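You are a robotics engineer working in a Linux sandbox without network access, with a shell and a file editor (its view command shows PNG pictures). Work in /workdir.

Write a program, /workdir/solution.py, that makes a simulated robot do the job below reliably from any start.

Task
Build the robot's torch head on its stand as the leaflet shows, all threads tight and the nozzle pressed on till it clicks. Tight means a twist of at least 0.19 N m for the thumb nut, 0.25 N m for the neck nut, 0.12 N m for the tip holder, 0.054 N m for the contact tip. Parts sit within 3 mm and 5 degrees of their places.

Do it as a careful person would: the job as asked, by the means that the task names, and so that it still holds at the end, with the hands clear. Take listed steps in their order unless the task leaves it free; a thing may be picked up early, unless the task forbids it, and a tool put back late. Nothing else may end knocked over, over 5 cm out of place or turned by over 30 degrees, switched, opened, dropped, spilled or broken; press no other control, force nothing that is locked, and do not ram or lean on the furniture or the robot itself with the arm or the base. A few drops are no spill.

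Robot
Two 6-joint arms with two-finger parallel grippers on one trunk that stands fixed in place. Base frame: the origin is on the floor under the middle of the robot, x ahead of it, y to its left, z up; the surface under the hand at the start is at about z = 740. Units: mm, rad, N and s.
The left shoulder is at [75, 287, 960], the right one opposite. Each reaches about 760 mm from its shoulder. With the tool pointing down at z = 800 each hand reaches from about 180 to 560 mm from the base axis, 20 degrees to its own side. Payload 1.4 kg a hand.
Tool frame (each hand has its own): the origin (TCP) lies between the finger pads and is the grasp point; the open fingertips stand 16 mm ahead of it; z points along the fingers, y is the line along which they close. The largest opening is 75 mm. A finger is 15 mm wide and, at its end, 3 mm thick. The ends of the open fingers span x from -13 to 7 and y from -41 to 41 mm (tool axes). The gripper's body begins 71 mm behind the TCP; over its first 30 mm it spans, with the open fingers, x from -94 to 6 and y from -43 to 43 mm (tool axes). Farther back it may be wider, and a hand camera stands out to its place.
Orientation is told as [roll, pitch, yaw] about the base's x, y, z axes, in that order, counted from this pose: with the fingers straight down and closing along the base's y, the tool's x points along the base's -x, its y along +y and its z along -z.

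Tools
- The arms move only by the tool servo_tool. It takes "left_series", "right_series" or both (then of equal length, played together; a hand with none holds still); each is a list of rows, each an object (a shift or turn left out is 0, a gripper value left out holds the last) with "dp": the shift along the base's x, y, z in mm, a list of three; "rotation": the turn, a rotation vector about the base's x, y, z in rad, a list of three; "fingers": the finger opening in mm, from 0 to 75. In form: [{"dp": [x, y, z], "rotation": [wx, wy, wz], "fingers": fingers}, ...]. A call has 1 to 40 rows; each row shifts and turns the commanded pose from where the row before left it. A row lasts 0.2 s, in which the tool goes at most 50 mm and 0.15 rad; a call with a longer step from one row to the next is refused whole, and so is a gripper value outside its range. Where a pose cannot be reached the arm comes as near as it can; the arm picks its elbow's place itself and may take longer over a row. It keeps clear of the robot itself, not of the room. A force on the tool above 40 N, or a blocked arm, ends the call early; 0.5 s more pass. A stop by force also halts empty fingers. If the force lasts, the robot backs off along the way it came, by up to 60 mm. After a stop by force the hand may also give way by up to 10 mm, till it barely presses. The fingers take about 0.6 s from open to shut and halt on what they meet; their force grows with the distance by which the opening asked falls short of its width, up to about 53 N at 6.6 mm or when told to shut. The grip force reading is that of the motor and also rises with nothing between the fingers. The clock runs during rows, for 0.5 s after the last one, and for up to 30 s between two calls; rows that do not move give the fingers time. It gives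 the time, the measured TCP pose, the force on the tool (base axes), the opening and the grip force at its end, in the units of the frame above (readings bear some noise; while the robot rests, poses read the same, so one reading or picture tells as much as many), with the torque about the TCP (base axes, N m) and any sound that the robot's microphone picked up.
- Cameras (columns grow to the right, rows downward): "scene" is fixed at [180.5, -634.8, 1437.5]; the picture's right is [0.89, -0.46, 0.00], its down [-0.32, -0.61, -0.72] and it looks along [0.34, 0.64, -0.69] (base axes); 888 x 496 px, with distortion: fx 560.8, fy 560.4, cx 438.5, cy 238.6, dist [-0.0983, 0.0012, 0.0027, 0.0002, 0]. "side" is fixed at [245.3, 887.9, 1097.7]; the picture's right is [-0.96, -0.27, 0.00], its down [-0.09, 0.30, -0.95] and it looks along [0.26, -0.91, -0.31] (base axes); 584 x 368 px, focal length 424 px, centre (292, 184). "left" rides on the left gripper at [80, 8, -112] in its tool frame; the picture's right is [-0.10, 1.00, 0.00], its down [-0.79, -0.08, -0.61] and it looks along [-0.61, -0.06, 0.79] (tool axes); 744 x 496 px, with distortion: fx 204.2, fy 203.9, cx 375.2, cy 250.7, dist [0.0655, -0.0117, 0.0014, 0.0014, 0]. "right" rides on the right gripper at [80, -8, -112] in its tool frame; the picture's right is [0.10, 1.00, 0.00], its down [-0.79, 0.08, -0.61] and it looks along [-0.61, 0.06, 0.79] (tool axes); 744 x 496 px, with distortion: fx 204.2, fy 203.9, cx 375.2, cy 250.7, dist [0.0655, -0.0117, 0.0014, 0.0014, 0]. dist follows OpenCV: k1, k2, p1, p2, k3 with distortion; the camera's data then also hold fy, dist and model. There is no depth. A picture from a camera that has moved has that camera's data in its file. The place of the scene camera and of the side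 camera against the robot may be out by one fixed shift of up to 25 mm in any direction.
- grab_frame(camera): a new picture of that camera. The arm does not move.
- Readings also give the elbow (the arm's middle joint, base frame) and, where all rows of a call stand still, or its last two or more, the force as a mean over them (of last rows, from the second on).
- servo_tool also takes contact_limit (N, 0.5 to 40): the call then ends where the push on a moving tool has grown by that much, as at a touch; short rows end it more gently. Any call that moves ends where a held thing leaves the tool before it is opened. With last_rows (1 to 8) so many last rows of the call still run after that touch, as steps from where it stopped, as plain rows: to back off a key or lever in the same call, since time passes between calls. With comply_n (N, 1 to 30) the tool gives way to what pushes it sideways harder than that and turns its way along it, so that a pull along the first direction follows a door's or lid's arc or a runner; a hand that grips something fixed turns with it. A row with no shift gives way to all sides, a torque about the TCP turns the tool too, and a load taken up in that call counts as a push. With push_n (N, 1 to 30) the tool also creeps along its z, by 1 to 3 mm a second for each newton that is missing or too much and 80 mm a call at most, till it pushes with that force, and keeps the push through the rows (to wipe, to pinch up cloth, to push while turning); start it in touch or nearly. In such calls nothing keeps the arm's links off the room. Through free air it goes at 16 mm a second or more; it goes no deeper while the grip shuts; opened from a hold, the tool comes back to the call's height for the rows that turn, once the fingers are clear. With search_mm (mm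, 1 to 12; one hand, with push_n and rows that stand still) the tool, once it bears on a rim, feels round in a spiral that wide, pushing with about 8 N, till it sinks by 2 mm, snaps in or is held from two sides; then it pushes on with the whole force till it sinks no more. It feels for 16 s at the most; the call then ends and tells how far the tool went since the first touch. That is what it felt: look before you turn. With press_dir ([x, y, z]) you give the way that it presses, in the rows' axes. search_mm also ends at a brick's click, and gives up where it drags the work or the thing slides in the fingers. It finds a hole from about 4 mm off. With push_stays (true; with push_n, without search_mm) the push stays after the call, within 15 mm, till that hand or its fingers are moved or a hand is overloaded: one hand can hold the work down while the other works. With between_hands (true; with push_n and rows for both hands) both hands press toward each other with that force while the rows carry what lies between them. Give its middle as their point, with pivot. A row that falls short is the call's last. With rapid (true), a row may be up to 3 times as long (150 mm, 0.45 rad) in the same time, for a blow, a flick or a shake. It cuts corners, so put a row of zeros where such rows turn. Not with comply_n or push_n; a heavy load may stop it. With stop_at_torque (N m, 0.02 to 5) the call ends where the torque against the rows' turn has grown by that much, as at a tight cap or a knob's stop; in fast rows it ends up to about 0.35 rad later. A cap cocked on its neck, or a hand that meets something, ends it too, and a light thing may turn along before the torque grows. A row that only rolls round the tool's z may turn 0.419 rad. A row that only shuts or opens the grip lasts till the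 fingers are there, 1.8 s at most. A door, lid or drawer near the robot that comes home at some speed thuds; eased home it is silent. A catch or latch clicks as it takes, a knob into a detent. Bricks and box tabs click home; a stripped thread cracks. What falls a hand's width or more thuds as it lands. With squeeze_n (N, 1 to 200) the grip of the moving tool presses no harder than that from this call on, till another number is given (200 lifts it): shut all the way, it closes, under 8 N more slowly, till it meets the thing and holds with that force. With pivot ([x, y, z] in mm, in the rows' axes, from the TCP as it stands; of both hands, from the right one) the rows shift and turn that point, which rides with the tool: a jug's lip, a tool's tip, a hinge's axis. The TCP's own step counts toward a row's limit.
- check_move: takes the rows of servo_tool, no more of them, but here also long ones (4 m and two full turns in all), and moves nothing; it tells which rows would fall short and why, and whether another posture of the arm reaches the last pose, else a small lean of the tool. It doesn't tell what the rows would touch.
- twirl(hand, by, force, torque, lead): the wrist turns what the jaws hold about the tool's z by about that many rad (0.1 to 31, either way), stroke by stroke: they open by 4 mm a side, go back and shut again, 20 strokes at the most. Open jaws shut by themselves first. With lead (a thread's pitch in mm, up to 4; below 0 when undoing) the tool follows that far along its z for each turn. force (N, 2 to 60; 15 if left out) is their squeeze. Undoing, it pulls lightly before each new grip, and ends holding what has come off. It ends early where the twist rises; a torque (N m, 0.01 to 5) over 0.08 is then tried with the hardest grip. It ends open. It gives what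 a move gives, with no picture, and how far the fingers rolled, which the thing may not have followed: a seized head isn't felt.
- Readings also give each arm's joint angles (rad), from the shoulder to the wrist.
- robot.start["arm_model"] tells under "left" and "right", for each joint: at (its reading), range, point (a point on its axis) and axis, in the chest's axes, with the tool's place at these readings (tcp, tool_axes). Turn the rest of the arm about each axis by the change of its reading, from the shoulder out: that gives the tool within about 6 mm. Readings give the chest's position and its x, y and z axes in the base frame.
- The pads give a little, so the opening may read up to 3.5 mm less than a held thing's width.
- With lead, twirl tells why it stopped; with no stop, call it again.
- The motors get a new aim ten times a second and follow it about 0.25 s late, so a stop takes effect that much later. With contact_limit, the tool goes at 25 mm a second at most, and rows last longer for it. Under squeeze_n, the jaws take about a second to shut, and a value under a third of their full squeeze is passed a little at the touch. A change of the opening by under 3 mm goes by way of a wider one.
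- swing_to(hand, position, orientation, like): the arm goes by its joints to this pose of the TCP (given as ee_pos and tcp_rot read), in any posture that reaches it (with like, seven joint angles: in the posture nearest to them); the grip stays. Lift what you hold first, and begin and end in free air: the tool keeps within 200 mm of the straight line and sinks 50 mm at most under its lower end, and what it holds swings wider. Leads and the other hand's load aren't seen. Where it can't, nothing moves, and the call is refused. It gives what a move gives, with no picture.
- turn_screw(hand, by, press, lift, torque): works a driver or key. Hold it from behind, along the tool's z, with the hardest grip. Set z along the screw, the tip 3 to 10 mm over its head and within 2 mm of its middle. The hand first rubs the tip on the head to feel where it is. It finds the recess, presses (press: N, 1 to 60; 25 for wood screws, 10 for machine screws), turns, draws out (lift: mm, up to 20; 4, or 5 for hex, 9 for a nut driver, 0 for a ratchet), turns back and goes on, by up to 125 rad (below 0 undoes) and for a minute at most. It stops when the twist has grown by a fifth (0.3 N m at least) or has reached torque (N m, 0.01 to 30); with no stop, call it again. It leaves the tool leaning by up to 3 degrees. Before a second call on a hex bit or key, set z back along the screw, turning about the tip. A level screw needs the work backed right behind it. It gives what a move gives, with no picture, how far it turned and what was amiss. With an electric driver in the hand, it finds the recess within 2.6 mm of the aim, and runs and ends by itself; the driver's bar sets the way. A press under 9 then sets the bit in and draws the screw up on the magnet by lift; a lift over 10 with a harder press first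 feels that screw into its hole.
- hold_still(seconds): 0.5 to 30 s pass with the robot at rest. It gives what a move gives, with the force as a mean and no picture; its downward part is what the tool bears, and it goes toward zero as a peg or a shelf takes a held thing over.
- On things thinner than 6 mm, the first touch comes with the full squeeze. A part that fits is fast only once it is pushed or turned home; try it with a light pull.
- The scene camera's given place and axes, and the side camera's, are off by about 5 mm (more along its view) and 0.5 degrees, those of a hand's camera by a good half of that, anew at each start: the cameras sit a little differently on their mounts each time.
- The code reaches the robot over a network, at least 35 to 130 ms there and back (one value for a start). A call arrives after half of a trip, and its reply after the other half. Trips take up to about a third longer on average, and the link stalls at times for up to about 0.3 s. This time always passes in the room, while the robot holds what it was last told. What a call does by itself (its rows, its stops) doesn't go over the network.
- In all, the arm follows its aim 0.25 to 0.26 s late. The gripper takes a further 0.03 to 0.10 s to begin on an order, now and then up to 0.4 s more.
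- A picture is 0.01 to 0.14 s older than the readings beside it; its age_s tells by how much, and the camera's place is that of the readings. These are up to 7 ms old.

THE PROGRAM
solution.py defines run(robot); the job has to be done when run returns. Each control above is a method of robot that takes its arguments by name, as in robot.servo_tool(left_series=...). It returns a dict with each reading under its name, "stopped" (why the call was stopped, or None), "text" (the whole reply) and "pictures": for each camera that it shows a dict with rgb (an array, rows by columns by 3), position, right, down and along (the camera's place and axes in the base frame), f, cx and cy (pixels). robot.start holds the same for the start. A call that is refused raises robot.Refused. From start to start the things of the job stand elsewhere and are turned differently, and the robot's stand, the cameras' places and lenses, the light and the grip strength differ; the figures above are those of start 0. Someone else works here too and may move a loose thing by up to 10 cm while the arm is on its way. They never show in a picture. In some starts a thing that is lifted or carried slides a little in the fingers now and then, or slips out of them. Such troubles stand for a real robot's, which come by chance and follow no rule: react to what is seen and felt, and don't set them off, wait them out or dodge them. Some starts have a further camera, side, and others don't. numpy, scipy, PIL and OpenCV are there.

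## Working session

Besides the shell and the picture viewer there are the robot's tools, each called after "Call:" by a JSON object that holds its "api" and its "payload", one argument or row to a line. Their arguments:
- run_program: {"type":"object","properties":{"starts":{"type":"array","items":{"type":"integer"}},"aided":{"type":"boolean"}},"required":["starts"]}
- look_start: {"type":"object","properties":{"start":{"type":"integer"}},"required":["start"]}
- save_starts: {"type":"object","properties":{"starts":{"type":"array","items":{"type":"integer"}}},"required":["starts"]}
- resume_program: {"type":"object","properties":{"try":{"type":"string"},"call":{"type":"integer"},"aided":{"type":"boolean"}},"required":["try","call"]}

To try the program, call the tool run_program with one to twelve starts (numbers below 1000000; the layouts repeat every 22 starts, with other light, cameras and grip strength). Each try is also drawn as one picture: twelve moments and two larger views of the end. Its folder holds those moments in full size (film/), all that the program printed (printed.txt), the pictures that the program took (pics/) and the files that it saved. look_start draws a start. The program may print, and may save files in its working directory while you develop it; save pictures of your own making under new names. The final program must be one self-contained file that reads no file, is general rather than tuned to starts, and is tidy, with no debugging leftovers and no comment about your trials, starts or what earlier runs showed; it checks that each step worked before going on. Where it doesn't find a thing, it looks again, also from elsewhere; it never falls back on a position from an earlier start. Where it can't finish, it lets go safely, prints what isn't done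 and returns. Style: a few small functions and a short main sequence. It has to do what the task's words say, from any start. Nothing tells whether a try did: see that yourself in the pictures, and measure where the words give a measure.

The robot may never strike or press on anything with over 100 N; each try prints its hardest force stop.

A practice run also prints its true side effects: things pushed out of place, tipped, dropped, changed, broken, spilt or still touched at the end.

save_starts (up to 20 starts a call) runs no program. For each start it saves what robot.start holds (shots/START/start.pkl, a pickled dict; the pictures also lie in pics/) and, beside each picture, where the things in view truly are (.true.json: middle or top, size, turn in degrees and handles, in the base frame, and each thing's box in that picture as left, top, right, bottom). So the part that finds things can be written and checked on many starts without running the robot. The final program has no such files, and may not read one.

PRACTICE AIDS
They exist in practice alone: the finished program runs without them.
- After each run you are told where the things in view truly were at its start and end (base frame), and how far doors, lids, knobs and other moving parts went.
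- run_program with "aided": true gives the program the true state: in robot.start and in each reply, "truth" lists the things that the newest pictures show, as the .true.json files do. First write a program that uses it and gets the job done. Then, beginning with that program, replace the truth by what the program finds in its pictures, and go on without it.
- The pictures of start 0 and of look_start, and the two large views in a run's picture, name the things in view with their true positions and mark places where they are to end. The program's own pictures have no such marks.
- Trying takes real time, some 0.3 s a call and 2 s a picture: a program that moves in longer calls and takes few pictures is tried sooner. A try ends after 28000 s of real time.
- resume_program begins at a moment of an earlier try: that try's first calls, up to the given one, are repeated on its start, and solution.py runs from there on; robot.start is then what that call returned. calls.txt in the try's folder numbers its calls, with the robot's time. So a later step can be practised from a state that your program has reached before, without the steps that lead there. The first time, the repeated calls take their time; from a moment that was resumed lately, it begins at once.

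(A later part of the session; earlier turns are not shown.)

```bash
cd /workdir; cat src/f_find.py src/g_plan.py src/h_cell.py
```

```text
# ---------------------------------------------------------------- finding things

# Mean and spread of log(red/green), log(blue/green) and log(green), with the bench at its usual colour.
COLOURS = {"bench": [(-0.18, -0.28, 4.55), (0.05, 0.06, 0.3)], "black": [(-0.03, -0.12, 3.2), (0.1, 0.12, 0.7)],
           "white": [(0.0, -0.14, 4.9), (0.07, 0.12, 0.4)], "red": [(1.05, -0.27, 3.8), (0.3, 0.17, 0.7)],
           "pink": [(0.3, -0.17, 4.6), (0.14, 0.1, 0.4)], "brass": [(0.2, -1.1, 4.2), (0.12, 0.35, 0.6)],
           "brown": [(0.48, -0.65, 4.1), (0.15, 0.25, 0.7)]}
LEVELS = (4, 9, 16, 27, 42, 66)
SITES = GRID[16:-60:2, 100:-100:2]


def unobstructed(view, pixels):
    """Whether these pixels lie in the picture and beside the hand that carries the camera."""
    x, y = pixels[..., 0] - view.centre[0], pixels[..., 1] - view.centre[1]
    return (np.abs(x) < 362) & (np.abs(y) < 240) & ((np.abs(x) > 185) | (y < -42))


def colour_shares(view):
    """How likely each pixel is to show each of the colours."""
    red, green, blue = cv2.split(np.log(blur(view.rgb, 0.6) + 4))
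    hues = red - green, blue - green, green
    likely = [(1 + sum(((hue - m) / s) ** 2 for hue, m, s in zip(hues, means, spreads)) / 6) ** -4.5 / float(np.prod(spreads))
              for means, spreads in COLOURS.values()]
    return cv2.merge(likely) / sum(likely)[..., None]


def colour_volume(views):
    """For each level and site, the share of the views that show each colour there."""
    volume = np.zeros((len(LEVELS), *SITES.shape[:2], len(COLOURS)), np.float32)
    volume[..., 0] = 1e-3
    for view in views:
        shares = colour_shares(view)
        for layer, level in zip(volume, LEVELS):
            pixels = view.project(SITES + np.float32([0, 0, level]))
            seen = unobstructed(view, pixels)
            layer[seen] += sample(shares, pixels[seen]) * (200 / norm(SITES[seen] - view.pose[0], axis=1, keepdims=True)) ** 2
    volume /= volume.sum(-1, keepdims=True)
    return volume


def filtered(layer, kernel):
    return cv2.filter2D(layer, -1, kernel.astype(np.float32), borderType=cv2.BORDER_CONSTANT)


def likely_poses(part, rest, volume, free, count):
    """Poses for the part at this rest, best first: at the free sites where its colours fill its shape and the bench lies round it."""
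    own = volume @ np.float32([name in part.colours for name in COLOURS])
    size = part.size(rest)
    half = int(size / (2 * CELL)) + 6
    offsets = np.moveaxis(np.mgrid[-half:half + 1, -half:half + 1, :1][..., 0], 0, -1) * 2 * CELL
    yaws = np.arange(0, 2 * np.pi, min(7 / size, 0.4)) if lying(rest) else np.arange(0, part.period or 0.01, 0.1)
    scores = np.zeros((len(yaws), *free.shape), np.float32)
    for score, yaw in zip(scores, yaws):
        away = np.array([distance_to(part.shape, attach(standing(0, 0, -z, yaw), rest), offsets) for z in LEVELS])
        inside, round_it = away < 0, (away[:2].min(0) > 4) & (away[:2].min(0) < 13) & (away.min(0) > 4)
        filled = sum(filtered(layer, kernel) for layer, kernel in zip(own, inside / inside.sum()) if kernel.any())
        score += free * filled * np.abs(filtered(volume[0, ..., 0], round_it / round_it.sum())) ** 1.5
    best = scores.max(0)
    peaks = sorted(np.argwhere((best == ndimage.maximum_filter(best, 13)) & (best > 0.12)), key=lambda at: -best[tuple(at)])
    return [attach(standing(*SITES[i, j], yaws[k]), rest) for i, j in peaks[:count]
            for k in np.flatnonzero(scores[:, i, j] >= best[i, j] * (0.8 if lying(rest) else 1))]


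def nearest_views(views, point, count):
    return sorted((view for view in views if unobstructed(view, view.project(point[None] + 15 * UP))[0]),
                  key=lambda view: norm(view.pose[0] - point))[:count]


def leaflet_pose(volume):
    """The middle of the front edge of the largest white sheet."""
    sheets = ndimage.label(volume[0, ..., list(COLOURS).index("white")] > 0.4)[0]
    sheet = sheets == np.bincount(sheets[(sheets > 0) & (np.abs(SITES[..., 1]) < 400)], minlength=1).argmax()
    columns = np.flatnonzero(sheet.any(0))
    front = SITES[sheet.argmax(0)[columns], columns, :2]
    dx, dy, x, y = cv2.fitLine(front, cv2.DIST_L1, 0, 0.01, 0.01).ravel()
    middle = front[np.abs((front - [x, y]) @ [dy, -dx]) < 6][[0, -1]].mean(0)
    return standing(*middle, TABLE, -np.arctan(dx / dy))


def pose_leeway(part, pose, slack, lift=0.0):
    """A spread for a part that rests on something level."""
    swing = 0.9 / part.height if lying(pose) else 0.01 * bool(part.period)
    return leeway(slack, slack, lift, 0, 0, slack * swing)


def confirm(part, guesses, views, others, enough):
    """Of these poses, corrected, the first whose edges show well enough in the pictures, else the best; or None."""
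    best, least = None, 0.48
    for guess in guesses:
        if near := nearest_views(views, guess[0], 5):
            spread = pose_leeway(part, guess, 2.5, 1.5 * (guess[0][2] > TABLE + 25))
            pose, score = fitted(part.shape, guess, near, spread, others=others)
            if score > least and norm(part.at(part.height / 2, pose=pose) - part.at(part.height / 2, pose=guess)) < 10:
                best, least = pose, score
        if least > enough:
            break
    say("confirm", part.name, best and best[0], best and heading(best), best and np.arccos(best[1][2, 2].clip(-1, 1)), least)
    return best


# ---------------------------------------------------------------- room to move

PLATFORM = [tube(1, 0, 115, core=(160, 460))], standing(0, 0, TABLE)


def finger_balls():
    """Points on a finger, from its pad outward: rows of x, y, z and radius."""
    balls = []
    for z in [16, 12, 8, 4, 0, -5, -10, -16, -22, -30, -38, -46, -54, -62, -70]:
        far = np.interp(z, [-56, -40, 16], [-94, -55, -5])
        balls += [(x, y, z, 0) for x in np.linspace(far, 6, int((6 - far) / (6 - z / 8)) + 2)
                  for y in (0, 3 + 0.35 * (16 - z))]
    return np.array(balls)


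FINGER = finger_balls()
PALM = np.array([(x, y, -86, 17) for x in np.linspace(-80, -8, 4) for y in (-30, 0, 30)]
                + [(-44, 0, z, 33) for z in (-120, -150, -180)]
                + [(x, 0, -118, 9) for x in range(-10, 70, 12)]
                + [(x, y, z, 10) for x, z in ((83, -110), (92, -117), (85, -126), (76, -119)) for y in (-14, 0, 14)])


def placed(balls, pose):
    return np.c_[balls[:, :3] @ pose[1].T + pose[0], balls[:, 3]]


def hand_balls(pose, opening):
    finger = FINGER + [0, opening / 2, 0, 0]
    return placed(np.vstack([finger, finger * [1, -1, 1, 1], PALM]), pose)


def coarse_balls(pose, opening):
    fingers = [(x, side * (opening / 2 + r / 3), z, r) for side in (1, -1)
               for x, z, r in ((0, 8, 11), (-6, -10, 17), (-14, -35, 25), (-45, -50, 27))]
    return placed(np.vstack([fingers, PALM + [0, 0, 0, 5]]), pose)


def link_balls(arm, q):
    places = arm.chain.forward(q)[1]
    along = places[:3] + np.array([0.25, 0.5, 0.75, 1])[:, None, None] * np.diff(places, axis=0)
    return np.c_[along.reshape(-1, 3), np.full(12, 48)]


def shape_balls(shape, pose):
    points = np.vstack([solid.rims[::4, :3] for solid in shape])
    return placed(np.c_[points, 0 * points[:, 0]], pose)


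def room(balls, things, least=25.0):
    """The least gap between these balls and the things, if it is under the one given."""
    lowest = headroom(balls) + TABLE
    for shape, pose in things:
        size, top = map(max, zip(*(solid.extent for solid in shape)))
        if tilted(pose):
            size = top = np.hypot(size, top)
        if lowest - pose[0][2] - top > least:
            continue
        away = balls[:, :3] - pose[0]
        near = balls[np.maximum(np.hypot(away[:, 0], away[:, 1]) - size, away[:, 2] - top) - balls[:, 3] < least]
        if len(near):
            least = min(least, (distance_to(shape, pose, near[:, :3]) - near[:, 3]).min())
    return least


def headroom(balls):
    return (balls[:, 2] - balls[:, 3]).min() - TABLE


def apart(a, b):
    """The least gap between two sets of balls."""
    return (cdist(a[:, :3], b[:, :3]) - a[:, None, 3] - b[None, :, 3]).min()


def grip_pose(point, yaw, pitch):
    """The tool's pose with the fingertips on both sides of an upright line, and their lowest corner level with point."""
    axes = tool_axes(yaw, pitch)
    return point + UP * (5 * np.cos(pitch) + max(8 * np.sin(pitch), -4 * np.sin(pitch))) - axes @ [-1, 0, 11], axes


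def fingertip(pose):
    """The lowest corner of the shut fingertips."""
    return min((pose[0] + pose[1] @ [x, y, 16] for x in (-5, 7) for y in (-3, 3)), key=lambda corner: corner[2])


def turned(pose, angle, about):
    return displaced(pose, np.r_[0, 0, 0, UP * angle], about)


def tool_yaw(pose):
    return np.arctan2(-pose[1][0, 1], pose[1][1, 1])


def tool_pitch(pose):
    return np.arctan2(-pose[1][2, 0], -pose[1][2, 2])


def arc(pose, about, angle, drop=0.0):
    """Poses along a turn about an upright line."""
    n = int(abs(angle) / 0.13) + 1
    return [lifted(turned(pose, angle * (i + 1) / n, about), -drop * (i + 1) / n) for i in range(n)]


def pace(a, b):
    """The number of rows in which an arm goes from these angles to those."""
    return int(np.abs((b - a) * [30, 25, 20, 1 / WRIST_PACE, 10, 9]).max()) + 1


def pose_between(arm, a, b, dice):
    """A random pose that may serve on the way from a to b."""
    share = dice.uniform(-0.2, 1.2)
    bearing = arm.bearing(a[0]) + share * (arm.bearing(b[0]) - arm.bearing(a[0])) + dice.normal(0, 0.15)
    xy = arm.chain.base[:2] + dice.uniform(300, 600) * np.array([np.cos(bearing), np.sin(bearing)])
    z = max(a[0][2], b[0][2]) + dice.uniform(-20, 130)
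    return np.r_[xy, z], tool_axes(bearing + dice.normal(0, 0.4), dice.uniform(0.1, 0.95))


# ---------------------------------------------------------------- the work cell

class Cell:
    """Both arms, the bench and the places of all things on it."""

    def __init__(self, robot):
        self.arms = [Arm(robot, side) for side in ("left", "right")]
        self.leaflet, self.stand, self.rack, *self.parts = self.all = kit()
        self.bench, self.dice, self.daring = None, np.random.default_rng(0), 0.0

    @property
    def next_part(self):
        return next(part for part in self.parts if not part.done)

    @property
    def clicks(self):
        return sum(arm.clicks for arm in self.arms)

    def other(self, arm):
        return self.arms[self.arms[0] is arm]

    def things(self, *but):
        return [part.thing for part in self.all if part.pose is not None and part not in but]

    def near(self, point, radius, *but):
        return [thing for thing in self.things(*but) if distance_to(*thing, point[None])[0] < radius]

    def seat(self, part):
        """Where the part belongs: on the studs, or on the torch body."""
        base = self.stand if self.parts.index(part) < 4 else self.parts[1]
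        x, y, _ = attach(base.pose, standing(part.stud, 0, 0))[0]
        return standing(x, y, TABLE + part.seat, heading(base.pose))

    def on_torch(self, part):
        return part.pose is not None and not tilted(part.pose) and norm((part.pose[0] - self.seat(part)[0])[:2]) < 6

    def whim(self):
        """An extra cost that makes each new attempt at a step go another way."""
        return self.dice.uniform(0, self.daring)

    def see(self, arm, moved=True):
        """A picture from the hand, placed on the bench's grain; the arm learns from it where it is."""
        if moved:
            arm.offset = np.zeros(6)
        view = arm.look()
        if moved and self.bench:
            view.agreement = self.bench.place(view)
            arm.trust(view)
        view.hands = [(hand_shape(a.opening), a.pose) for a in self.arms]
        return view

    def gaps(self, arm, opening):
        """A function of the arm's angles: where the tool is, the least gap to anything, and that to the bench."""
        other, things = self.other(arm), self.things() + [PLATFORM]
        own = np.vstack([hand_balls(HOME, opening), *(shape_balls(*thing) for thing in arm.load(HOME))])
        bulk = coarse_balls(HOME, opening)
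        theirs = np.vstack([coarse_balls(other.pose, other.opening), link_balls(other, other.q)])

        def at(q):
            pose, links = arm.pose_at(q), link_balls(arm, q)
            balls = np.vstack([placed(own, pose), links])
            between_arms = apart(np.vstack([placed(bulk, pose), links]), theirs) - 26
            return pose[0], min(room(balls, things), between_arms), headroom(balls)

        return at

    def route(self, arm, goal, opening, effort=120):
        """Poses along a clear way to the goal, or None. It grows from both ends, first upward, then toward random poses."""
        gaps, roots, dice = self.gaps(arm, opening), [arm.q, arm.reach(goal, 0)], np.random.default_rng(0)
        if roots[1] is None:
            return None
        ends = [gaps(q) for q in roots]

        def clear(q):
            if q is None:
                return False
            at, spare, height = gaps(q)
            return (spare > min(14, *(end[1] - 1.5 + 0.15 * norm(at - end[0]) for end in ends))
                    and height > min(85, *(end[2] - 3 + 1.5 * norm((at - end[0])[:2]) for end in ends)))

        trees = []
        for root, end in zip(roots, (arm.pose, goal)):
            heights = range(12, 130 if end[0][2] < TABLE + 170 or gaps(root)[1] < 25 else 0, 12)
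            rising = [root, *itertools.takewhile(clear, (arm.reach(lifted(end, z), 0.7) for z in heights))]
            pause = 2 * len(trees)
            trees.append([rising[:count] + [rising[count - 1]] * pause for count in range(len(rising), 0, -3)])
        for attempt in range(effort):
            via = trees[attempt][0][-1] if attempt < 2 else arm.reach(pose_between(arm, arm.pose, goal, dice))
            if via is None:
                continue
            met = []
            for tree in trees:
                way = tree[0] if attempt < 6 else min(tree, key=lambda way: pace(way[-1], via) + 0.2 * len(way))
                steps = np.linspace(way[-1], via, pace(way[-1], via) + 1)
                tree.append(way + list(itertools.takewhile(clear, steps)))
                met.append(len(tree[-1]) == len(way) + len(steps))
            if all(met):
                return [arm.pose_at(q) for q in trees[0][-1][1:] + trees[1][-1][::-1]]

    def travel(self, arm, goal, fingers=None):
        """Takes the hand to the goal by a way that is clear. Fingers open before it and narrow after it."""
        opening = max(arm.opening, min(fingers or 0, FULL_OPEN))
        path = self.route(arm, goal, opening)
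        if path is None:
            raise Trouble(f"no clear way for the {arm.side} hand to {goal[0].round()}")
        if opening > arm.opening + 1:
            arm.grip(opening)
        self.run(arm, path)
        if fingers is not None and fingers < opening - 1:
            arm.grip(fingers)

    def run(self, arm, path):
        stopped = arm.follow(path)
        if stopped or norm(arm.pose[0] - path[-1][0]) > 25:
            raise Trouble(f"the {arm.side} arm did not get through: {stopped}")

    def park(self, arm):
        goal = np.array([230.0, 530 * arm.sign, 990]), tool_axes(0.9 * arm.sign, 0.1)
        if norm(arm.pose[0] - goal[0]) > 30:
            self.travel(arm, goal)

    def watch(self, worker, tools, point):
        """Sets the free hand's camera where it sees the point from the side of the worker's, clear of these tool poses."""
        arm = self.other(worker)
        mount = arm.camera_pose(HOME, arm.errors)
        busy = np.vstack([np.vstack([coarse_balls(tool, worker.opening + 10), link_balls(worker, worker.reach(tool))])
                          for tool in tools])
        hiding = [(hand_shape(worker.opening), tools[0]), *self.near(point, 150)]
        options = []
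        for bearing, distance, height in itertools.product(np.arange(-2.2, 2.3, 0.15), (130, 160, 190, 230, 280), (20, 50, 90)):
            eye = point - [distance * np.cos(bearing), distance * np.sin(bearing), -height]
            across = abs(np.sin(bearing - tool_yaw(tools[0])))
            if across < 0.55 or (eye[1] - point[1]) * arm.sign < -40:
                continue
            ray = point + np.linspace(25, 120, 20)[:, None] * (eye - point) / norm(eye - point)
            free = np.clip(min(distance_to(*thing, ray).min() for thing in hiding) / 8, 0, 1)
            for pitch, aside in itertools.product((0.15, 0.4, 0.65, 0.85), (-0.9, -0.6, 0, 0.6, 0.9)):
                axes = tool_axes(bearing + aside, pitch)
                x, y, depth = (point - eye) @ axes @ mount[1]
                if free and abs(x) < 1.2 * depth and -0.85 * depth < y < (-0.25 if abs(x) < 0.75 * depth else 0.2) * depth:
                    options.append((free * across / depth * (1 - height / 400), (eye - axes @ mount[0], axes)))
        arm.grip(10)
        gaps = self.gaps(arm, 10)
        for _, pose in sorted(options, key=lambda option: -option[0] * (1 + 0.2 * self.whim())):
            if (apart(coarse_balls(pose, 10), busy) > 40 and (q := arm.reach(pose)) is not None
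                    and apart(link_balls(arm, q), busy) > 40 and min(gaps(q)[1:] - np.array([20, 30])) > 0
                    and (path := self.route(arm, pose, 10, 30))):
                self.run(arm, path)
                return arm

    def register(self, view, point, things, others=(), radius=45):
        """Shifts a view across its line of sight till these things, round the point, stand where they are known to be."""
        sight = (point - view.pose[0]) / norm(point - view.pose[0])
        across = np.cross(sight, UP) / norm(np.cross(sight, UP))
        spread = 0.7 * np.vstack([np.c_[across, np.cross(sight, across)], np.zeros((3, 2))])
        step, score = fit(things, [view], spread, others=others, within=(point, radius))
        view.pose = shifted(view.pose, -step[:3])
        view.arm.trust(view)
        view.registered = step[:3], score

    def gauge(self, arm, point, watcher, anew=False):
        """Measures how the held part lies in the fingers and against what stands at the point."""
        views = [self.see(arm)] + ([self.see(watcher, anew)] if watcher else [])
        things, slack = self.near(point, 45), 2 if anew else 0.7
        for view in views[:1 + anew]:
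            self.register(view, point, things, arm.load(arm.pose), 30 + max(15, arm.holds.radius))
        tool = arm.pose
        (shape, pose), (x, y, z) = arm.load(tool)[0], tool[1].T
        turns = [0.012 * y, 0.004 * np.cross(y, UP), 0.004 * UP][:3 if arm.holds.period else 2]
        spread = np.array([[*x, 0, 0, 0], [*z, 0, 0, 0], [*(0.3 * y), 0, 0, 0],
                           *([*np.cross(axis, pose[0] - tool[0] - 10 * z), *axis] for axis in turns)]).T
        guess, score = pose, 0
        for size in (slack, [2.5, 2.5, 1, 8, 2, 2], [6, 6, 1, 18, 6, 10]):
            if np.max(size) < 10 or score < 0.5:
                found = fitted(shape, guess, views, spread * np.resize(size, len(spread.T)), others=things)
                pose, score = found if found[1] > score + 0.025 else (pose, score)
        before, arm.held = arm.held, attach(inverse(tool), pose)
        note("gauge", views, [(shape, pose), *things], (point, 45), score, gap(before, arm.held))
        if score < 0.42:
            raise Trouble(f"the {arm.holds.name} is not in the fingers as it was")
```

```bash
cd /workdir; cat src/i_handle.py
```

```text
# ---------------------------------------------------------------- choosing a grasp

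PITCHES = (0.55, 0.45, 0.65, 0.35, 0.75, 0.25, 0.85, 0.15, 0.92, 0.97)
BACK_PITCHES = (-0.1, -0.3, -0.45, -0.6, -0.7)


def grasp_pose(part, yaw, pitch):
    x, y, z = part.at(part.low + 8)
    return grip_pose(np.array([x, y, max(z - 8, TABLE + 1.5)]), yaw, pitch)


def grasps(cell, arm, part):
    """Poses of the tool for taking the part, in groups of one pitch."""
    if lying(part.pose):
        yaws = np.arctan2(*part.pose[1][1::-1, 2]) + np.array([0, np.pi])
    elif part is cell.parts[0]:
        yaws = heading(part.pose) + np.array([0, np.pi])
    else:
        yaws = arm.bearing(part.pose[0]) + np.arange(-1.5, 1.6, 0.25)
    return [[grasp_pose(part, yaw, pitch) for yaw in yaws] for pitch in PITCHES + BACK_PITCHES * int(tilted(part.pose))]


def effort(cell, arm, tool, part, opening, rise):
    """How awkward it is to work on the part with the tool at this pose and so far above it."""
    joints, pitch = [], tool_pitch(tool)
    for pose in (lifted(tool, rise), tool):
        joints.append(arm.reach(pose))
        if joints[-1] is None or joints[-1][3] > 1.5 or abs(pitch) > 1.35:
            return np.inf
    balls = np.vstack([hand_balls(lifted(tool, 3), min(opening, FULL_OPEN)), link_balls(arm, joints[1])])
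    spare = min(room(balls, cell.things(part) + [PLATFORM]), headroom(placed(PALM, tool)))
    if min(spare, headroom(balls)) < 2:
        return np.inf
    stretch, lean = 0.35 / min(q[2] for q in joints), max(pitch, 0.15) - 0.55
    return 10 / spare + stretch ** 2 + 3 * lean ** 2 + 0.4 * joints[1][5] ** 2 + cell.whim()


def hidden(cell, arm, tool, part):
    """The share of the part that other things hide from the hand's camera."""
    eye = arm.camera_pose(tool, arm.errors)[0]
    ring = part.width / 2 * np.array([[1, 0, 0], [0, 1, 0], [-1, 0, 0], [0, -1, 0]])
    points = part.pose[0] + np.vstack([ring + UP * part.low, ring + UP * part.height]) @ part.pose[1].T
    rays = points[:, None] + np.linspace(0.05, 0.95, 25)[:, None] * (eye - points)[:, None]
    return np.mean(np.any([np.zeros(8), *(distance_to(*thing, rays).min(1) < 0 for thing in cell.near(eye, 150, part))], axis=0))


def placing(cell, arm, part, held, goal, rise):
    """The effort and the pose of the easiest way to set the part at the goal, turned as its shape allows."""
    period = 0 if lying(goal) else part.period
    tools = [attach(attach(goal, standing(0, 0, 0, angle)), inverse(held)) for angle in np.arange(0, 6.2, period or 0.3)]
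    return min(((effort(cell, arm, tool, part, part.width + 10, rise), tool) for tool in tools
                if abs(wrapped(tool_yaw(tool) - arm.bearing(goal[0]))) < (1.9 if period else 1.1) and abs(tool[1][2, 1]) < 0.16),
               key=first, default=(np.inf, None))


def hover_for(cell, part):
    """How far over its seat the part is clear of what is built."""
    seat = cell.seat(part)[0]
    tops = [other.pose[0][2] + other.height for other in cell.parts if other.done and norm((other.pose[0] - seat)[:2]) < 5]
    return max([*tops, TABLE + part.entry]) + 16 - seat[2]


def lift_for(cell, part):
    """How far over its grasp the hand is clear of the part, and the part of what it stands in."""
    top = cell.seat(part)[0][2] + hover_for(cell, part) if cell.on_torch(part) else TABLE + 54 * bool(part.slot)
    return 2 * part.radius + 15 if tilted(part.pose) else max(top - part.pose[0][2], part.height - part.low + 12)


def plan(cell, part, goal, rise):
    """The easiest grasp that brings the part to the goal: its effort, the arm, and the part's pose in the tool."""
    best, lift = (np.inf, None, None), lift_for(cell, part)
    for arm in cell.arms:
        for tools in grasps(cell, arm, part):
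            takes = [(effort(cell, arm, tool, part, part.width + 20, lift), tool) for tool in tools]
            takes = [(cost + 4 * hidden(cell, arm, tool, part), tool) for cost, tool in takes if cost < best[0]]
            for cost, tool in sorted(takes, key=first)[:None if part.period or lying(part.pose) else 1]:
                if cost < best[0]:
                    held = attach(inverse(tool), part.pose)
                    best = min(best, (cost + placing(cell, arm, part, held, goal, rise)[0], arm, held), key=first)
    return best


def plan_to_seat(cell, part):
    return plan(cell, part, cell.seat(part), hover_for(cell, part))


# ---------------------------------------------------------------- taking and setting down

def spot(cell, arm, part, slack, lift=0.0, least=0.35):
    """Looks at a resting part and corrects its pose."""
    view, spread = cell.see(arm), pose_leeway(part, part.pose, slack, lift)
    pose, score = fitted(*part.thing, [view], spread, others=cell.near(part.pose[0], 150, part))
    note("spot", [view], [(part.shape, pose)], None, score, gap(part.pose, pose))
    if score < least:
        raise Trouble(f"the {part.name} is not where it was")
    part.pose = pose


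def take(cell, part, arm, held):
    """Grips the part so that it has this pose in the tool, and lifts it."""
    rise = lift_for(cell, part)
    say("take", part.name, arm.side, tool_yaw(attach(part.pose, inverse(held))), tool_pitch(attach(part.pose, inverse(held))), tool_pitch(inverse(held)))
    cell.park(cell.other(arm))
    cell.travel(arm, lifted(attach(part.pose, inverse(held)), rise), fingers=part.width + 22)
    spot(cell, arm, part, 4, least=0.45)
    arm.settle(lifted(attach(part.pose, inverse(held)), 7), within=2, tries=2)
    spot(cell, arm, part, 1)
    arm.held = held
    sink(arm, part.pose[0][:2], part.pose[0][2], part.pose[0][2] - 2)
    say("at grasp", arm.foot - part.pose[0])
    arm.grip(0)
    say("opening", arm.opening, arm.read("grasp_force"))
    if not part.width - 4 < arm.opening < (2 * part.radius if tilted(part.pose) else part.width) + 2:
        raise Trouble(f"the fingers missed the {part.name}")
    spot(cell, arm, part, 1, least=0)
    if lying(part.pose):
        part.pose = turned(part.pose, tool_yaw(arm.pose) - tool_yaw(attach(part.pose, inverse(held))), part.at(part.low))
    arm.holds, arm.held, part.pose = part, attach(inverse(arm.pose), part.pose), None
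    arm.go(lifted(arm.pose, rise), mm=6)


def let_go(arm):
    part, arm.holds = arm.holds, None
    arm.grip(part.width + 10)


def rise_by(arm, height):
    """Goes straight up, as far as the arm reaches."""
    poses = line(arm.pose, lifted(arm.pose, height), 5, 1)
    arm.follow(itertools.takewhile(lambda pose: arm.reach(pose, 0.7) is not None, poses))


def leave(arm, part):
    """Raises the open fingers over the part."""
    rise_by(arm, max(part.top + 12 - fingertip(arm.pose)[2], 5))


def sink(arm, axis, floor, rim, press=7.0):
    """Lowers the foot along an upright line till it is at the floor, is borne by something or slides off the line.

    It goes slowly near the height of the rim, most of all while it is not yet over the line. Tells whether it got down.
    """
    lag, aside = 0.0, np.zeros(2)
    for _ in range(40):
        miss, height = axis - arm.foot[:2], arm.foot[2]
        if height < floor + 0.7 or lag > press or height < rim + 1 and norm(miss) > 3.2:
            break
        drop = 1 if 1 < height - rim < 5 and norm(miss) > 0.9 else 2 if abs(height - rim) < 6 or lag > 3.5 else 4
        drop = min(drop, height - floor + 0.3)
        shift = np.clip(aside + 0.8 * miss * (norm(miss) > (0.7 if height < rim - 3 else 0.2)), -5, 5) - aside
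        aside += shift
        if arm.nudge(shift, drop):
            break
        lag = max(0.0, lag + drop - height + arm.foot[2])
        state(arm, standing(*axis, rim, heading(attach(arm.pose, arm.held))), f"sink {lag:.1f}")
    return arm.foot[2] < floor + 0.7


def lower(cell, arm, watcher, goal, point):
    """Lowers the held part to the goal. Where it meets a rim, it rises and aims anew, each time a little elsewhere.

    It aims slightly short, since a part that bears on a rim slides away from the arm's base.
    """
    rim, start = point[2], max(point[2] + 11, arm.foot[2] - 11)
    for attempt in range(10):
        aside = 0.3 * np.sqrt(max(attempt - 1, 0)) * turn(UP * 2.4 * attempt)[:, 0]
        axis = (goal[0] + aside - 0.35 * arm.outward(point))[:2]
        if attempt:
            rise_by(arm, rim + 14 - arm.foot[2])
            cell.gauge(arm, point, watcher)
        arm.go(attach((np.r_[axis, rim + 9 if attempt else start], goal[1]), inverse(arm.held)), mm=6)
        for height in (5.5, 3):
            if not sink(arm, axis, rim + height, rim):
                break
            cell.gauge(arm, point, watcher)
            state(arm, (np.r_[axis, rim], goal[1]), "gauged")
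        else:
            sink(arm, axis, goal[0][2] - 3, rim, 7 + 0.6 * attempt)
        arm.relax()
        cell.gauge(arm, point, watcher)
        state(arm, goal, "blocked")
        rim = arm.foot[2] if norm(arm.foot[:2] - goal[0][:2]) < 3 else max(arm.foot[2], point[2])
        if rim < goal[0][2] + min(3, 0.55 * (point[2] - goal[0][2])):
            return
    raise Trouble(f"the {arm.holds.name} does not go on")


def put(cell, arm):
    """Sets the held part on the torch, as far as it goes without turning or pressing."""
    part = arm.holds
    seat, rise = cell.seat(part), hover_for(cell, part)
    cost, tool = placing(cell, arm, part, arm.held, seat, rise)
    if cost == np.inf:
        raise Trouble(f"no way to bring the {part.name} to its place")
    seat, entry = attach(tool, arm.held), part.entry - part.seat
    point = seat[0] + UP * entry
    cell.park(cell.other(arm))
    cell.travel(arm, lifted(tool, rise))
    watcher = cell.watch(arm, [lifted(tool, entry + 3), lifted(tool, rise), tool], point)
    say("watcher", watcher and watcher.pose[0], "worker", tool_yaw(tool))
    cell.gauge(arm, point, watcher, anew=True)
    state(arm, seat, "gauged")
    lower(cell, arm, watcher, lifted(seat, part.free), point)
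    cell.park(cell.other(arm))
    part.pose = standing(*seat[0][:2], arm.foot[2], heading(attach(arm.pose, arm.held)))
    if part.lead:
        start_thread(cell, arm)
    else:
        let_go(arm)
    leave(arm, part)
    return arm


def free_places(cell, part):
    """Poses on the bench where the part would have room: upright, then on its side. A fallen part is turned close to an arm."""
    sites = np.array([(x, y, TABLE + 4) for x in range(260, 620, 30) for y in range(-390, 420, 30)], float)
    spare = np.min([distance_to(*thing, sites) for thing in cell.things(part) + [PLATFORM]], axis=0)
    fallen = tilted(part.pose) if part.pose else False
    for rest in [HOME, *(filter(lying, part.rests()) if fallen or part.pose is None else [])]:
        handy = [(300, 230), (300, -230)] if fallen or lying(rest) else [cell.stand.pose[0][:2] * [1, 0.5] - [110, 0]]
        roomy = sites[spare > part.size(rest) + 30, :2]
        for x, y in roomy[cdist(roomy, handy).min(1).argsort()[:40:3]]:
            for yaw in np.arange(0, 6.2 if lying(rest) else part.period or 0.01, 0.78):
                yield attach(standing(x, y, TABLE, yaw), rest)


def set_down(cell, arm, goals):
    """Sets the held part on the bench, at the first of the goals that the hand can reach."""
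    part = arm.holds
    for goal in goals:
        cost, tool = placing(cell, arm, part, arm.held, lifted(goal, 4), 21)
        if cost < np.inf and (path := cell.route(arm, lifted(tool, 21), arm.opening, 30)):
            cell.run(arm, path)
            cell.see(arm)
            arm.go(lifted(tool, 4), mm=6)
            sink(arm, goal[0][:2], goal[0][2] - 2, goal[0][2])
            arm.relax()
            part.pose = np.r_[arm.foot[:2], goal[0][2]], attach(tool, arm.held)[1]
            let_go(arm)
            return leave(arm, part)
    raise Trouble(f"no place to set the {part.name} down")


def touching(arm, point, pitch, roll):
    """The tool's pose with the shut fingertips at the point."""
    axes = tool_axes(arm.bearing(point), pitch) @ turn(UP * roll)
    return point - np.r_[(axes @ [1, 0, 16])[:2], fingertip((np.zeros(3), axes))[2]], axes


def plan_drag(cell, part):
    """The arm, and the tool's first and last pose against the part, to draw the plate by one end or another part by its far rim."""
    spots = [(-45, 7), (45, 7)] if part is cell.parts[0] else [(0, part.radius + over) for over in (9, 5, 0)]
    leans = [*itertools.product(np.arange(0.45, 1, 0.15), [0]), *itertools.product(np.arange(1.15, 1.26, 0.03), (1.57, -1.57))]
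    options = []
    for arm, (end, beyond), (pitch, roll) in itertools.product(cell.arms, spots, leans):
        middle = np.r_[part.at(part.height / 2, end)[:2], part.top]
        out = arm.outward(middle)
        tools = [touching(arm, middle + (beyond - by) * out, pitch - 0.0025 * by * abs(roll), roll) for by in (0, 3, 30, 65)]
        cost = sum(effort(cell, arm, tool, part, 0, 6) for tool in tools[1:]) + 25 * pitch - 1.5 * beyond
        cost += 40 / max(room(shape_balls(part.shape, shifted(part.pose, -40 * out)), cell.things(part)), 1)
        options.append((cost + norm(middle - arm.chain.base) / 15, arm, tools[0], tools[-1], (pitch, beyond)))
    cost, arm, *tools, info = min(options, key=first)
    say("drag", arm.side, cost, *info)
    if cost == np.inf:
        raise Trouble(f"the {part.name} is out of reach")
    return arm, *(attach(inverse(part.pose), tool) for tool in tools)


def drag(cell, part):
    """Bears on the part with the shut fingertips and draws it toward the arm."""
    arm, start, end = plan_drag(cell, part)
    out, depth = arm.outward(part.pose[0]), 6 if part is cell.parts[0] else 15
    cell.park(cell.other(arm))
    cell.travel(arm, shifted(attach(part.pose, start), 45 * UP - 30 * out), fingers=0)
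    for height in (20, 6):
        spot(cell, arm, part, 4, least=0.42)
        above = line(lifted(attach(part.pose, start), height), arm.pose, 1, 1)
        arm.settle(next(pose for pose in above if arm.reach(pose, 0.2) is not None), tries=2)
    start, end = shifted(attach(part.pose, start), -depth * (UP + 0.45 * out)), lifted(attach(part.pose, end), -min(depth, 10))
    arm.go(start, mm=3)
    say("pressing", fingertip(arm.pose) - part.at(part.height), arm.read("wrist_force"))
    arm.follow(line(start, end, 2.5, 1))
    say("dragged", fingertip(arm.pose) - part.at(part.height), arm.read("wrist_force"))
    rise_by(arm, 35)


def bring_nearer(cell, part):
    """Moves a part that no grasp brings to the torch to a place from which one does; one on its head is laid on its side."""
    here, best = part.pose, (np.inf, None, None, None)
    for goal in [goal for goal in free_places(cell, part) if lying(goal) or not part.slot]:
        cost, arm, held = plan(cell, part, goal, 25)
        if cost < best[0] and (lying(here) or not tilted(here)):
            part.pose = goal
            cost, part.pose = cost + plan_to_seat(cell, part)[0], here
        best = min(best, (cost, arm, held, goal), key=first)
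        if best[0] < 4:
            break
    _, arm, held, goal = best
    say("nearer", best[0], goal and goal[0])
    if arm:
        take(cell, part, arm, held)
        set_down(cell, arm, [goal, *free_places(cell, part)])
    else:
        drag(cell, part)
    if not arm or lying(part.pose):
        survey(cell)


def find_roll(cell, arm):
    """Finds how the square end of the held part is turned about the part's axis."""
    view, shape, pose = cell.see(arm), arm.holds.shape, attach(arm.pose, arm.held)
    rolls = [standing(0, 0, 0, angle) for angle in np.arange(0, arm.holds.period, 0.05)]
    scores = [fitted(shape[:1], attach(pose, roll), [view], leeway(0.5, 0.5, 0.5), others=[(shape[1:], pose)])[1] for roll in rolls]
    say("roll", np.round(scores, 2))
    arm.held = attach(arm.held, rolls[ndimage.gaussian_filter1d(scores, 1, mode="wrap").argmax()])


def fetch(cell, part):
    """Picks the part up with a grasp that suits its place on the torch; tells the arm."""
    for _ in range(5):
        if part.pose is None:
            raise Trouble(f"the {part.name} is not to be seen")
        (cost, arm, held), lay = plan_to_seat(cell, part), tilted(part.pose)
        say("plan", cost)
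        if arm:
            take(cell, part, arm, held)
            if lay and part.period:
                find_roll(cell, arm)
            return arm
        bring_nearer(cell, part)
    raise Trouble(f"no grasp for the {part.name}")


# ---------------------------------------------------------------- turning and pressing home

def sweep(cell, arm, part, tool):
    """The widest run of turns about the part that the tool can make, as its clockwise and its other end."""
    angles, things, free = np.arange(-2.2, 2.25, 0.1), cell.near(part.pose[0], 250, part), []
    for angle in angles:
        pose = turned(tool, angle, part.pose[0])
        q = arm.reach(pose)
        free.append(q is not None and q[2] > 0.45
                    and room(np.vstack([hand_balls(lifted(pose, 2), part.width + 11), link_balls(arm, q)]), things, 3) > 2)
    runs, count = ndimage.label(free)
    return max((angles[runs == i + 1][[0, -1]] for i in range(count)), key=np.ptp, default=np.zeros(2))


def start_thread(cell, arm):
    """Gives the held part its first turn, lets it go and turns back."""
    tool, axis = arm.pose, arm.foot
    clockwise, other = sweep(cell, arm, arm.holds, tool)
    angle = min(0, clockwise) if other > -0.25 else 0
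    arm.follow(arc(lifted(tool, -2), axis, angle), wait=1, stop_at_torque=0.3)
    angle = wrapped(tool_yaw(arm.pose) - tool_yaw(tool))
    let_go(arm)
    arm.follow(arc(turned(tool, angle, axis), axis, -angle))


def close_in(cell, arm, part, yaw, pitch):
    """Brings the open fingers to both sides of a part on the torch."""
    cell.park(cell.other(arm))
    cell.travel(arm, lifted(grasp_pose(part, yaw, pitch), part.height - part.low + 10), fingers=part.width + 16)
    spot(cell, arm, part, 0 if part.lead else 1, 2.5)
    arm.settle(grasp_pose(part, yaw, pitch))
    arm.grip(part.width + 10)


def measure(cell, arm, part, lift):
    """How far over its seat the part stands, measured against what is round it."""
    view, things, seat = cell.see(arm), cell.near(part.pose[0], 45, part), cell.seat(part)[0]
    cell.register(view, part.pose[0], things, [part.thing])
    pose, score = fitted(*part.thing, [view], leeway(0, 0, lift), others=things)
    note("measure", [view], [(part.shape, pose), *things], (pose[0], 45), score, [*(pose[0] - seat), 0, 0, 0])
    if score < 0.47:
        raise Trouble(f"the {part.name} is not on the torch")
    part.pose = pose
    return pose[0][2] - seat[2]


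def stroke(arm, part, pitch, yaw, angle):
    """Turns the part clockwise from this yaw; tells whether it was too tight for that."""
    axis, tool = part.pose[0], grasp_pose(part, yaw, pitch)
    arm.settle(tool, within=1.5, tries=2)
    arm.grip(0, squeeze=part.squeeze)
    if abs(arm.opening - part.width) > 4.5:
        raise Trouble(f"the fingers missed the {part.name}")
    stopped = arm.follow(arc(lifted(tool, -0.5), axis, -angle, angle * part.lead / 2 / np.pi), wait=0,
                         stop_at_torque=1.4 * part.tight)
    say("stroke", angle, arm.opening, arm.read("grasp_force"), arm.read("ft_torque")[2], arm.read("wrist_force"), yaw - tool_yaw(arm.pose))
    arm.grip(part.width + 11)
    return bool(stopped) and "torque" in stopped


def swivel(arm, part, pitch, yaw):
    """Turns the open hand about the part to this yaw."""
    now = tool_yaw(arm.pose)
    arm.follow(arc(grasp_pose(part, now, pitch), part.pose[0], yaw - now), wait=2)


def screw(cell, part):
    """Turns the part down, stroke by stroke, till three in a row end at more than the twist that it needs."""
    seat, options = cell.seat(part)[0], []
    for arm, pitch in itertools.product(cell.arms, (0.35, 0.5, 0.65, 0.8)):
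        yaws = arm.bearing(seat) + sweep(cell, arm, part, grasp_pose(part, arm.bearing(seat), pitch))
        above = lifted(grasp_pose(part, yaws.mean(), pitch), part.height - part.low + 10)
        if np.ptp(yaws) > 0.45 and arm.reach(above) is not None:
            options.append((np.ptp(yaws) - 0.5 * abs(pitch - 0.55) - 0.2 * cell.whim(), arm, pitch, yaws.mean(), np.ptp(yaws)))
    if not options:
        raise Trouble(f"no way to turn the {part.name}")
    _, arm, pitch, middle, widest = max(options, key=first)
    say("screw", arm.side, pitch, middle, widest)
    close_in(cell, arm, part, middle, pitch)
    heights, stalls, angle = [measure(cell, arm, part, 2.5)], 0, widest
    while stalls < 3 and len(heights) < 70 and (len(heights) < 9 or heights[-9] - heights[-1] > 0.4):
        swivel(arm, part, pitch, middle + angle / 2)
        stalls = stalls + 1 if stroke(arm, part, pitch, middle + angle / 2, angle) else 0
        swivel(arm, part, pitch, middle)
        heights.append(measure(cell, arm, part, 0.6))
        slowed = heights[-1] < 1.5 and heights[-2] - heights[-1] < 0.06 * part.lead * angle
        angle = min(widest, 1.0) if stalls or slowed else widest
    leave(arm, part)
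    if heights[-1] > 2:
        raise Trouble(f"the {part.name} does not turn down")
    return arm


def press(cell, part):
    """Grips the part, with the fingers as steep as they reach, and presses it down till it clicks or is borne."""
    seat, rise = cell.seat(part)[0], part.height - part.low + 10
    options = [(effort(cell, arm, grasp_pose(part, arm.bearing(seat), pitch), part, part.width + 16, rise) + 10 * pitch, arm, pitch)
               for arm, pitch in itertools.product(cell.arms, PITCHES)]
    _, arm, pitch = min(options, key=first)
    close_in(cell, arm, part, arm.bearing(seat), pitch)
    if part.pose[0][2] > seat[2] + 2 or part.free and not cell.clicks:
        arm.grip(0)
        clicks, before = cell.clicks, arm.pose[0]
        for _ in range(14):
            if arm.nudge((0, 0), 2.5) or cell.clicks > clicks or arm.read("wrist_force")[2] > 32:
                break
            say("press", pitch, arm.pose[0] - before, arm.read("wrist_force"))
        arm.relax()
        arm.grip(part.width + 10)
    leave(arm, part)
    if part.free and not cell.clicks:
        raise Trouble(f"the {part.name} has not clicked")
    part.pose = seat, part.pose[1]
    return arm
```

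```bash
cd /workdir; cat src/j_main.py src/dev.py lab.py exp.py exp_drop.py
```

```text
# ---------------------------------------------------------------- looking over the bench

# Poses of the left hand (x, y, z, yaw, pitch) from which its camera covers its half of the bench.
OUTLOOKS = [(300, 480, 990, 0.5, -0.1), (470, 540, 950, 1.0, 0.25), (600, 480, 930, -0.2, 0.7), (510, 330, 930, 0.7, 0.1),
            (430, 380, 920, -0.8, 0.7), (340, 250, 990, -0.2, -0.05), (330, 90, 930, -1.3, 0.15), (470, 110, 940, 0.3, 0.15),
            (570, 60, 930, -0.7, 0.65), (540, 230, 930, -1.0, 0.25)]


def look_round(cell, aside):
    """Pictures of the whole bench, from the usual outlooks shifted a little."""
    views = []
    for arm in cell.arms:
        cell.park(cell.other(arm))
        for x, y, z, yaw, pitch in OUTLOOKS:
            pose = np.array([x - abs(aside), arm.sign * y + aside, z]), tool_axes(arm.sign * yaw, pitch)
            if (q := arm.reach(pose, 0.5)) is not None and cell.gaps(arm, FULL_OPEN)(q)[1] > 20:
                if path := cell.route(arm, pose, FULL_OPEN, 20):
                    cell.run(arm, path)
                    views.append(cell.see(arm))
    return views


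def guesses_for(cell, part, volume):
    """Where the part may be: in its slot in the rack, upright on the bench, on the torch, or on its side."""
    if part.slot and cell.rack.pose is not None:
        yield from (attach(cell.rack.pose, standing(way * part.slot[0], 0, part.slot[1])) for way in (1, -1))
    free = np.min([distance_to(*thing, SITES + 4 * UP) for thing in cell.things() + [PLATFORM]], axis=0) > max(part.width / 2 - 2, 5)
    yield from likely_poses(part, HOME, volume, free, 8)
    if part is cell.next_part and cell.stand.done:
        yield from (lifted(cell.seat(part), z) for z in np.arange(0, part.entry - part.seat + 3, 4))
    for rest in part.rests():
        yield from likely_poses(part, rest, volume, free, 2)


def find_all(cell, views):
    """Finds every thing that is not yet on the torch or in a hand; the one being worked on is sought most closely."""
    volume, handled = colour_volume(views), cell.next_part if cell.stand.done else None
    cell.leaflet.pose = leaflet_pose(volume)
    before = {part: [] if part.pose is None else [part.pose] for part in cell.all[1:]
              if not part.done and part not in (arm.holds for arm in cell.arms)}
    for part in before:
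        part.pose = None
    for part in before:
        if part is not handled:
            part.pose = confirm(part, before[part], views, cell.things(), 0.55)
    for part in sorted(before, key=lambda part: (part is handled, -part.radius)):
        if part.pose is None:
            guesses = itertools.chain(before[part], guesses_for(cell, part, volume))
            part.pose = confirm(part, guesses, views, cell.things(), 1 if part is handled else 0.55)
    cell.stand.done = cell.stand.pose is not None


def survey(cell):
    """Looks over the bench; the first time, the arms are measured against it too."""
    views = look_round(cell, cell.dice.uniform(-8, 8) * cell.daring)
    if cell.bench is None:
        views = calibrate(cell.arms, views)
        cell.bench = Bench(views)
    note("survey", views, [])
    find_all(cell, views)


# ---------------------------------------------------------------- the job

def check(cell, arm, part):
    """Looks whether the part sits in its place."""
    seat = cell.seat(part)
    spot(cell, arm, part, 0.5, 1.2, least=0.47)
    miss = gap(seat, part.pose)
    say("rests", part.name, miss)
    if norm(miss[:2]) > 3.5 or abs(miss[2]) > 3.5:
        raise Trouble(f"the {part.name} is {norm(miss[:3]):.0f} mm from its place")
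    part.pose, part.done = lifted(part.pose, -miss[2]) if part.period else seat, True


def fit_part(cell, part):
    """Takes the part from wherever it is now to its place, and makes it fast."""
    arm = next((arm for arm in cell.arms if arm.holds), None)
    if not cell.stand.done or arm is None and part.pose is None:
        raise Trouble(f"the {part.name if cell.stand.done else 'stand'} is not to be seen")
    if arm or not cell.on_torch(part) or part.pose[0][2] > TABLE + part.seat + part.free + 3:
        arm = put(cell, arm or fetch(cell, part))
    if part.lead:
        arm = screw(cell, part)
    elif part.free or arm is None:
        arm = press(cell, part)
    check(cell, arm, part)


def back_off(cell):
    """Opens empty fingers and raises both hands from whatever they were at."""
    for arm in cell.arms:
        arm.relax()
        if not arm.holds:
            arm.grip(arm.opening + 10)
        if arm.pose[0][2] < TABLE + 240:
            part = arm.holds
            rise_by(arm, max(cell.seat(part)[0][2] + hover_for(cell, part) - arm.foot[2], 20) if part else 40)


def recover(cell, attempt):
    """Gets ready for another attempt: a held part is tried once more as it is, then set down and found anew."""
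    back_off(cell)
    for arm in cell.arms:
        if arm.holds and not arm.holds.slot and attempt % 2:
            cell.park(cell.other(arm))
            set_down(cell, arm, free_places(cell, arm.holds))
    if not any(arm.holds for arm in cell.arms):
        survey(cell)


def install(cell, part):
    """Tries the part, each time a little otherwise, till it is in place; tells whether it is."""
    for attempt in range(6):
        cell.daring = 1.5 * bool(attempt)
        try:
            if attempt or cell.bench is None:
                recover(cell, attempt - 1)
            fit_part(cell, part)
            return True
        except Exception as trouble:
            print(f"{part.name}: {trouble}")
            say("TROUBLE", trouble if isinstance(trouble, Trouble) else traceback.format_exc())
    return False


def clear_hands(cell):
    """Sets down what is held and takes both hands away."""
    for arm in sorted(cell.arms, key=lambda arm: arm.holds is not None):
        try:
            if arm.holds:
                back_off(cell)
                set_down(cell, arm, free_places(cell, arm.holds))
            cell.park(arm)
        except Exception as trouble:
            print(trouble)


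def run(robot):
    cell = Cell(robot)
    for part in cell.parts:
        if not install(cell, part):
            break
    clear_hands(cell)
    missing = [part.name for part in cell.parts if not part.done]
    print("Not done: " + ", ".join(missing) if missing else "The torch head is built.")


# ---- development harness (not part of the final program)
import pickle, time, sys, os, traceback, copyreg
cv2.setNumThreads(1)
np.set_printoptions(precision=2, suppress=True, linewidth=200)
class Recorder:
    def __init__(s, robot, calls=0):
        s._r = robot; s.start = robot.start; s.Refused = robot.Refused; s.n = calls; s.log = [('start', {}, robot.start)]
    def __getattr__(s, name):
        if name.startswith('_'): raise AttributeError(name)
        def call(**k):
            r = getattr(s._r, name)(**k); s.n += 1
            if r.get('stopped') or extra(r): say('!!',(r.get('stopped') or '')[:90],extra(r) or '')
            return r
        return call
    def __reduce__(s): return (type(None), ())
    def save(s): pickle.dump(s.log, open('log.pkl', 'wb'))
import __main__
class _U(pickle.Unpickler):
    def find_class(s, m, n): return _G[n] if m in ('__main__', '<run_path>', 'sol') and n in _G else super().find_class(m, n)
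_G = globals()
def load(f): return _U(open(f, 'rb')).load()
def dump(o, f, mode='wb'):
    import types
    for m in ('<run_path>',):
        mod = sys.modules.setdefault(m, types.ModuleType(m)); mod.__dict__.update({k: v for k, v in _G.items() if isinstance(v, type)})
    with open(f, mode) as h: pickle.dump(o, h)
def loads(f):
    h = open(f, 'rb'); out = []
    while h.peek(1): out.append(_U(h).load())
    return out
class Fake:
    def __init__(s, log): s.start = log[0][2]
    def grab_frame(s, camera): return s.cur
import json, resource, copy
NSHOT=[0]; T0=time.time(); LOG=[]
def say(*a):
    t=' '.join(str(round(float(x),2) if isinstance(x,(float,np.floating)) else x) for x in a)
    LOG.append(f'{RB.n:5d} {time.time()-T0:5.0f} {t}')
    with open('log.txt','a') as f: f.write(LOG[-1]+'\n')
def note(tag,views,things,within=None,score=0,step=np.zeros(6)):
    step=np.array(step,float)
    say(f'#{NSHOT[0]}',tag,score,step[:3].round(2),np.degrees(step[3:]).round(1),[(round(float(getattr(v,'agreement',0)),2),)+((v.registered[0].round(1).tolist(),round(float(v.registered[1]),2)) if hasattr(v,'registered') else ()) for v in views[:2]])
    for v in views:
        u=copy.copy(v); u.jpg=cv2.imencode('.jpg',v.raw,[cv2.IMWRITE_JPEG_QUALITY,96,cv2.IMWRITE_JPEG_SAMPLING_FACTOR,cv2.IMWRITE_JPEG_SAMPLING_FACTOR_444])[1]
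        u.raw=u.bench=None; u.side=v.arm.side; u.arm=None; dump((tag,u,things,within),'shots.pkl','ab'); NSHOT[0]+=1
def begin(robot,f):
    global L,R,RB,C
    st=load(f); C=st['cell']; RB=Recorder(robot,st['calls'])
    for old,new in zip(C.all,kit()): new.pose=old.pose; new.done=old.done; old.__dict__.update(new.__dict__)
    for a in C.arms:
        a.robot=RB; was=a.read_pose; a.note(robot.start); d=gap(was,a.read_pose)
        if norm(d[:3])>3: print('replay differs',a.side,d); a.command=moved(a.command,d)
    L,R=C.arms; return C
def keep(tag):
    dump(dict(cell=C,calls=RB.n),f'st_{tag}.pkl'); r=resource.getrusage(0); say('state',tag,'calls',RB.n,'cpu',int(r.ru_utime+r.ru_stime),'MB',r.ru_maxrss//1024)
def extra(reply):
    return [l[:110] for l in reply['text'].split('\n') if not l.startswith(('left_','right_','chest','clock','taken','stops so far','left joints','right joints','stopped in'))]
def state(arm,goal,tag=''):
    p=attach(arm.pose,arm.held); e=gap(goal,p); c=gap(arm.read_pose,arm.command)
    say(tag,'e',e[:3].round(1),np.degrees(e[3:]).round(1),'cmd',c[:3].round(1),'F',arm.read('wrist_force'),arm.opening)
_install, _run, _Cell = install, run, Cell.__init__
STATE=None
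def install(cell,part):
    if part.done: return True
    say('PART',part.name); ok=_install(cell,part); keep(cell.parts.index(part)+1); return ok
def run(robot):
    global RB,C
    if STATE: begin(robot,STATE)
    else: RB=Recorder(robot); C=Cell(RB)
    try:
        for part in C.parts:
            if not install(C,part): break
        clear_hands(C)
    except Exception: print(traceback.format_exc()[-700:]); say(traceback.format_exc()); keep('x')
    print('NOT DONE',[p.name for p in C.parts if not p.done],LOG[-1][:60])
_install,_put=install,put
DROP=set(); RNG=None
def put(cell,arm):
    part=arm.holds
    if part.name in DROP:
        DROP.discard(part.name); rise=hover_for(cell,part); tool=placing(cell,arm,part,arm.held,cell.seat(part),rise)[1]
        path=cell.route(arm,lifted(tool,rise),arm.opening); k=min(int(RNG.integers(5,20)),len(path)-6)
        arm.follow(path[:k],wait=0); say('DROPPING',part.name,arm.foot); let_go(arm); raise Trouble('test drop')
    return _put(cell,arm)
def run(robot):
    global RB,C,RNG
    RB=Recorder(robot); C=Cell(RB); RNG=np.random.default_rng(int(robot.start['pictures']['left']['rgb'].sum()))
    try:
        survey(C); keep(0)
        far=lambda p: min(norm(p.pose[0][:2]-a.chain.base[:2]) for a in C.arms)
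        part=max(C.parts[2:4],key=far)
        if far(part)>705:
            Cell.next_part=property(lambda c:part)
            say('PART',part.name,part.pose[0],far(part))
            for k in range(3):
                try: arm=fetch(C,part); set_down(C,arm,free_places(C,part)); print('fetched',k); break
                except Trouble as e: say('TROUBLE',e); recover(C,0)
            return
        DROP.update(['torch neck','wire liner','tip holder','contact tip','gas nozzle'])
        todo=[p for p in C.parts if p.name not in('thumb nut','rubber boot','neck nut','insulator sleeve','gas diffuser')]; res=[]
        for part in todo:
            Cell.next_part=property(lambda c,p=part:p)
            say('PART',part.name); ok=_install(C,part); keep(C.parts.index(part)+1); res.append((part.name[-6:],ok))
            if not ok:
                clear_hands(C)
                if part.name in('torch neck','tip holder'): break
        print(res)
    except Exception: print(traceback.format_exc()[-700:]); say(traceback.format_exc())
```

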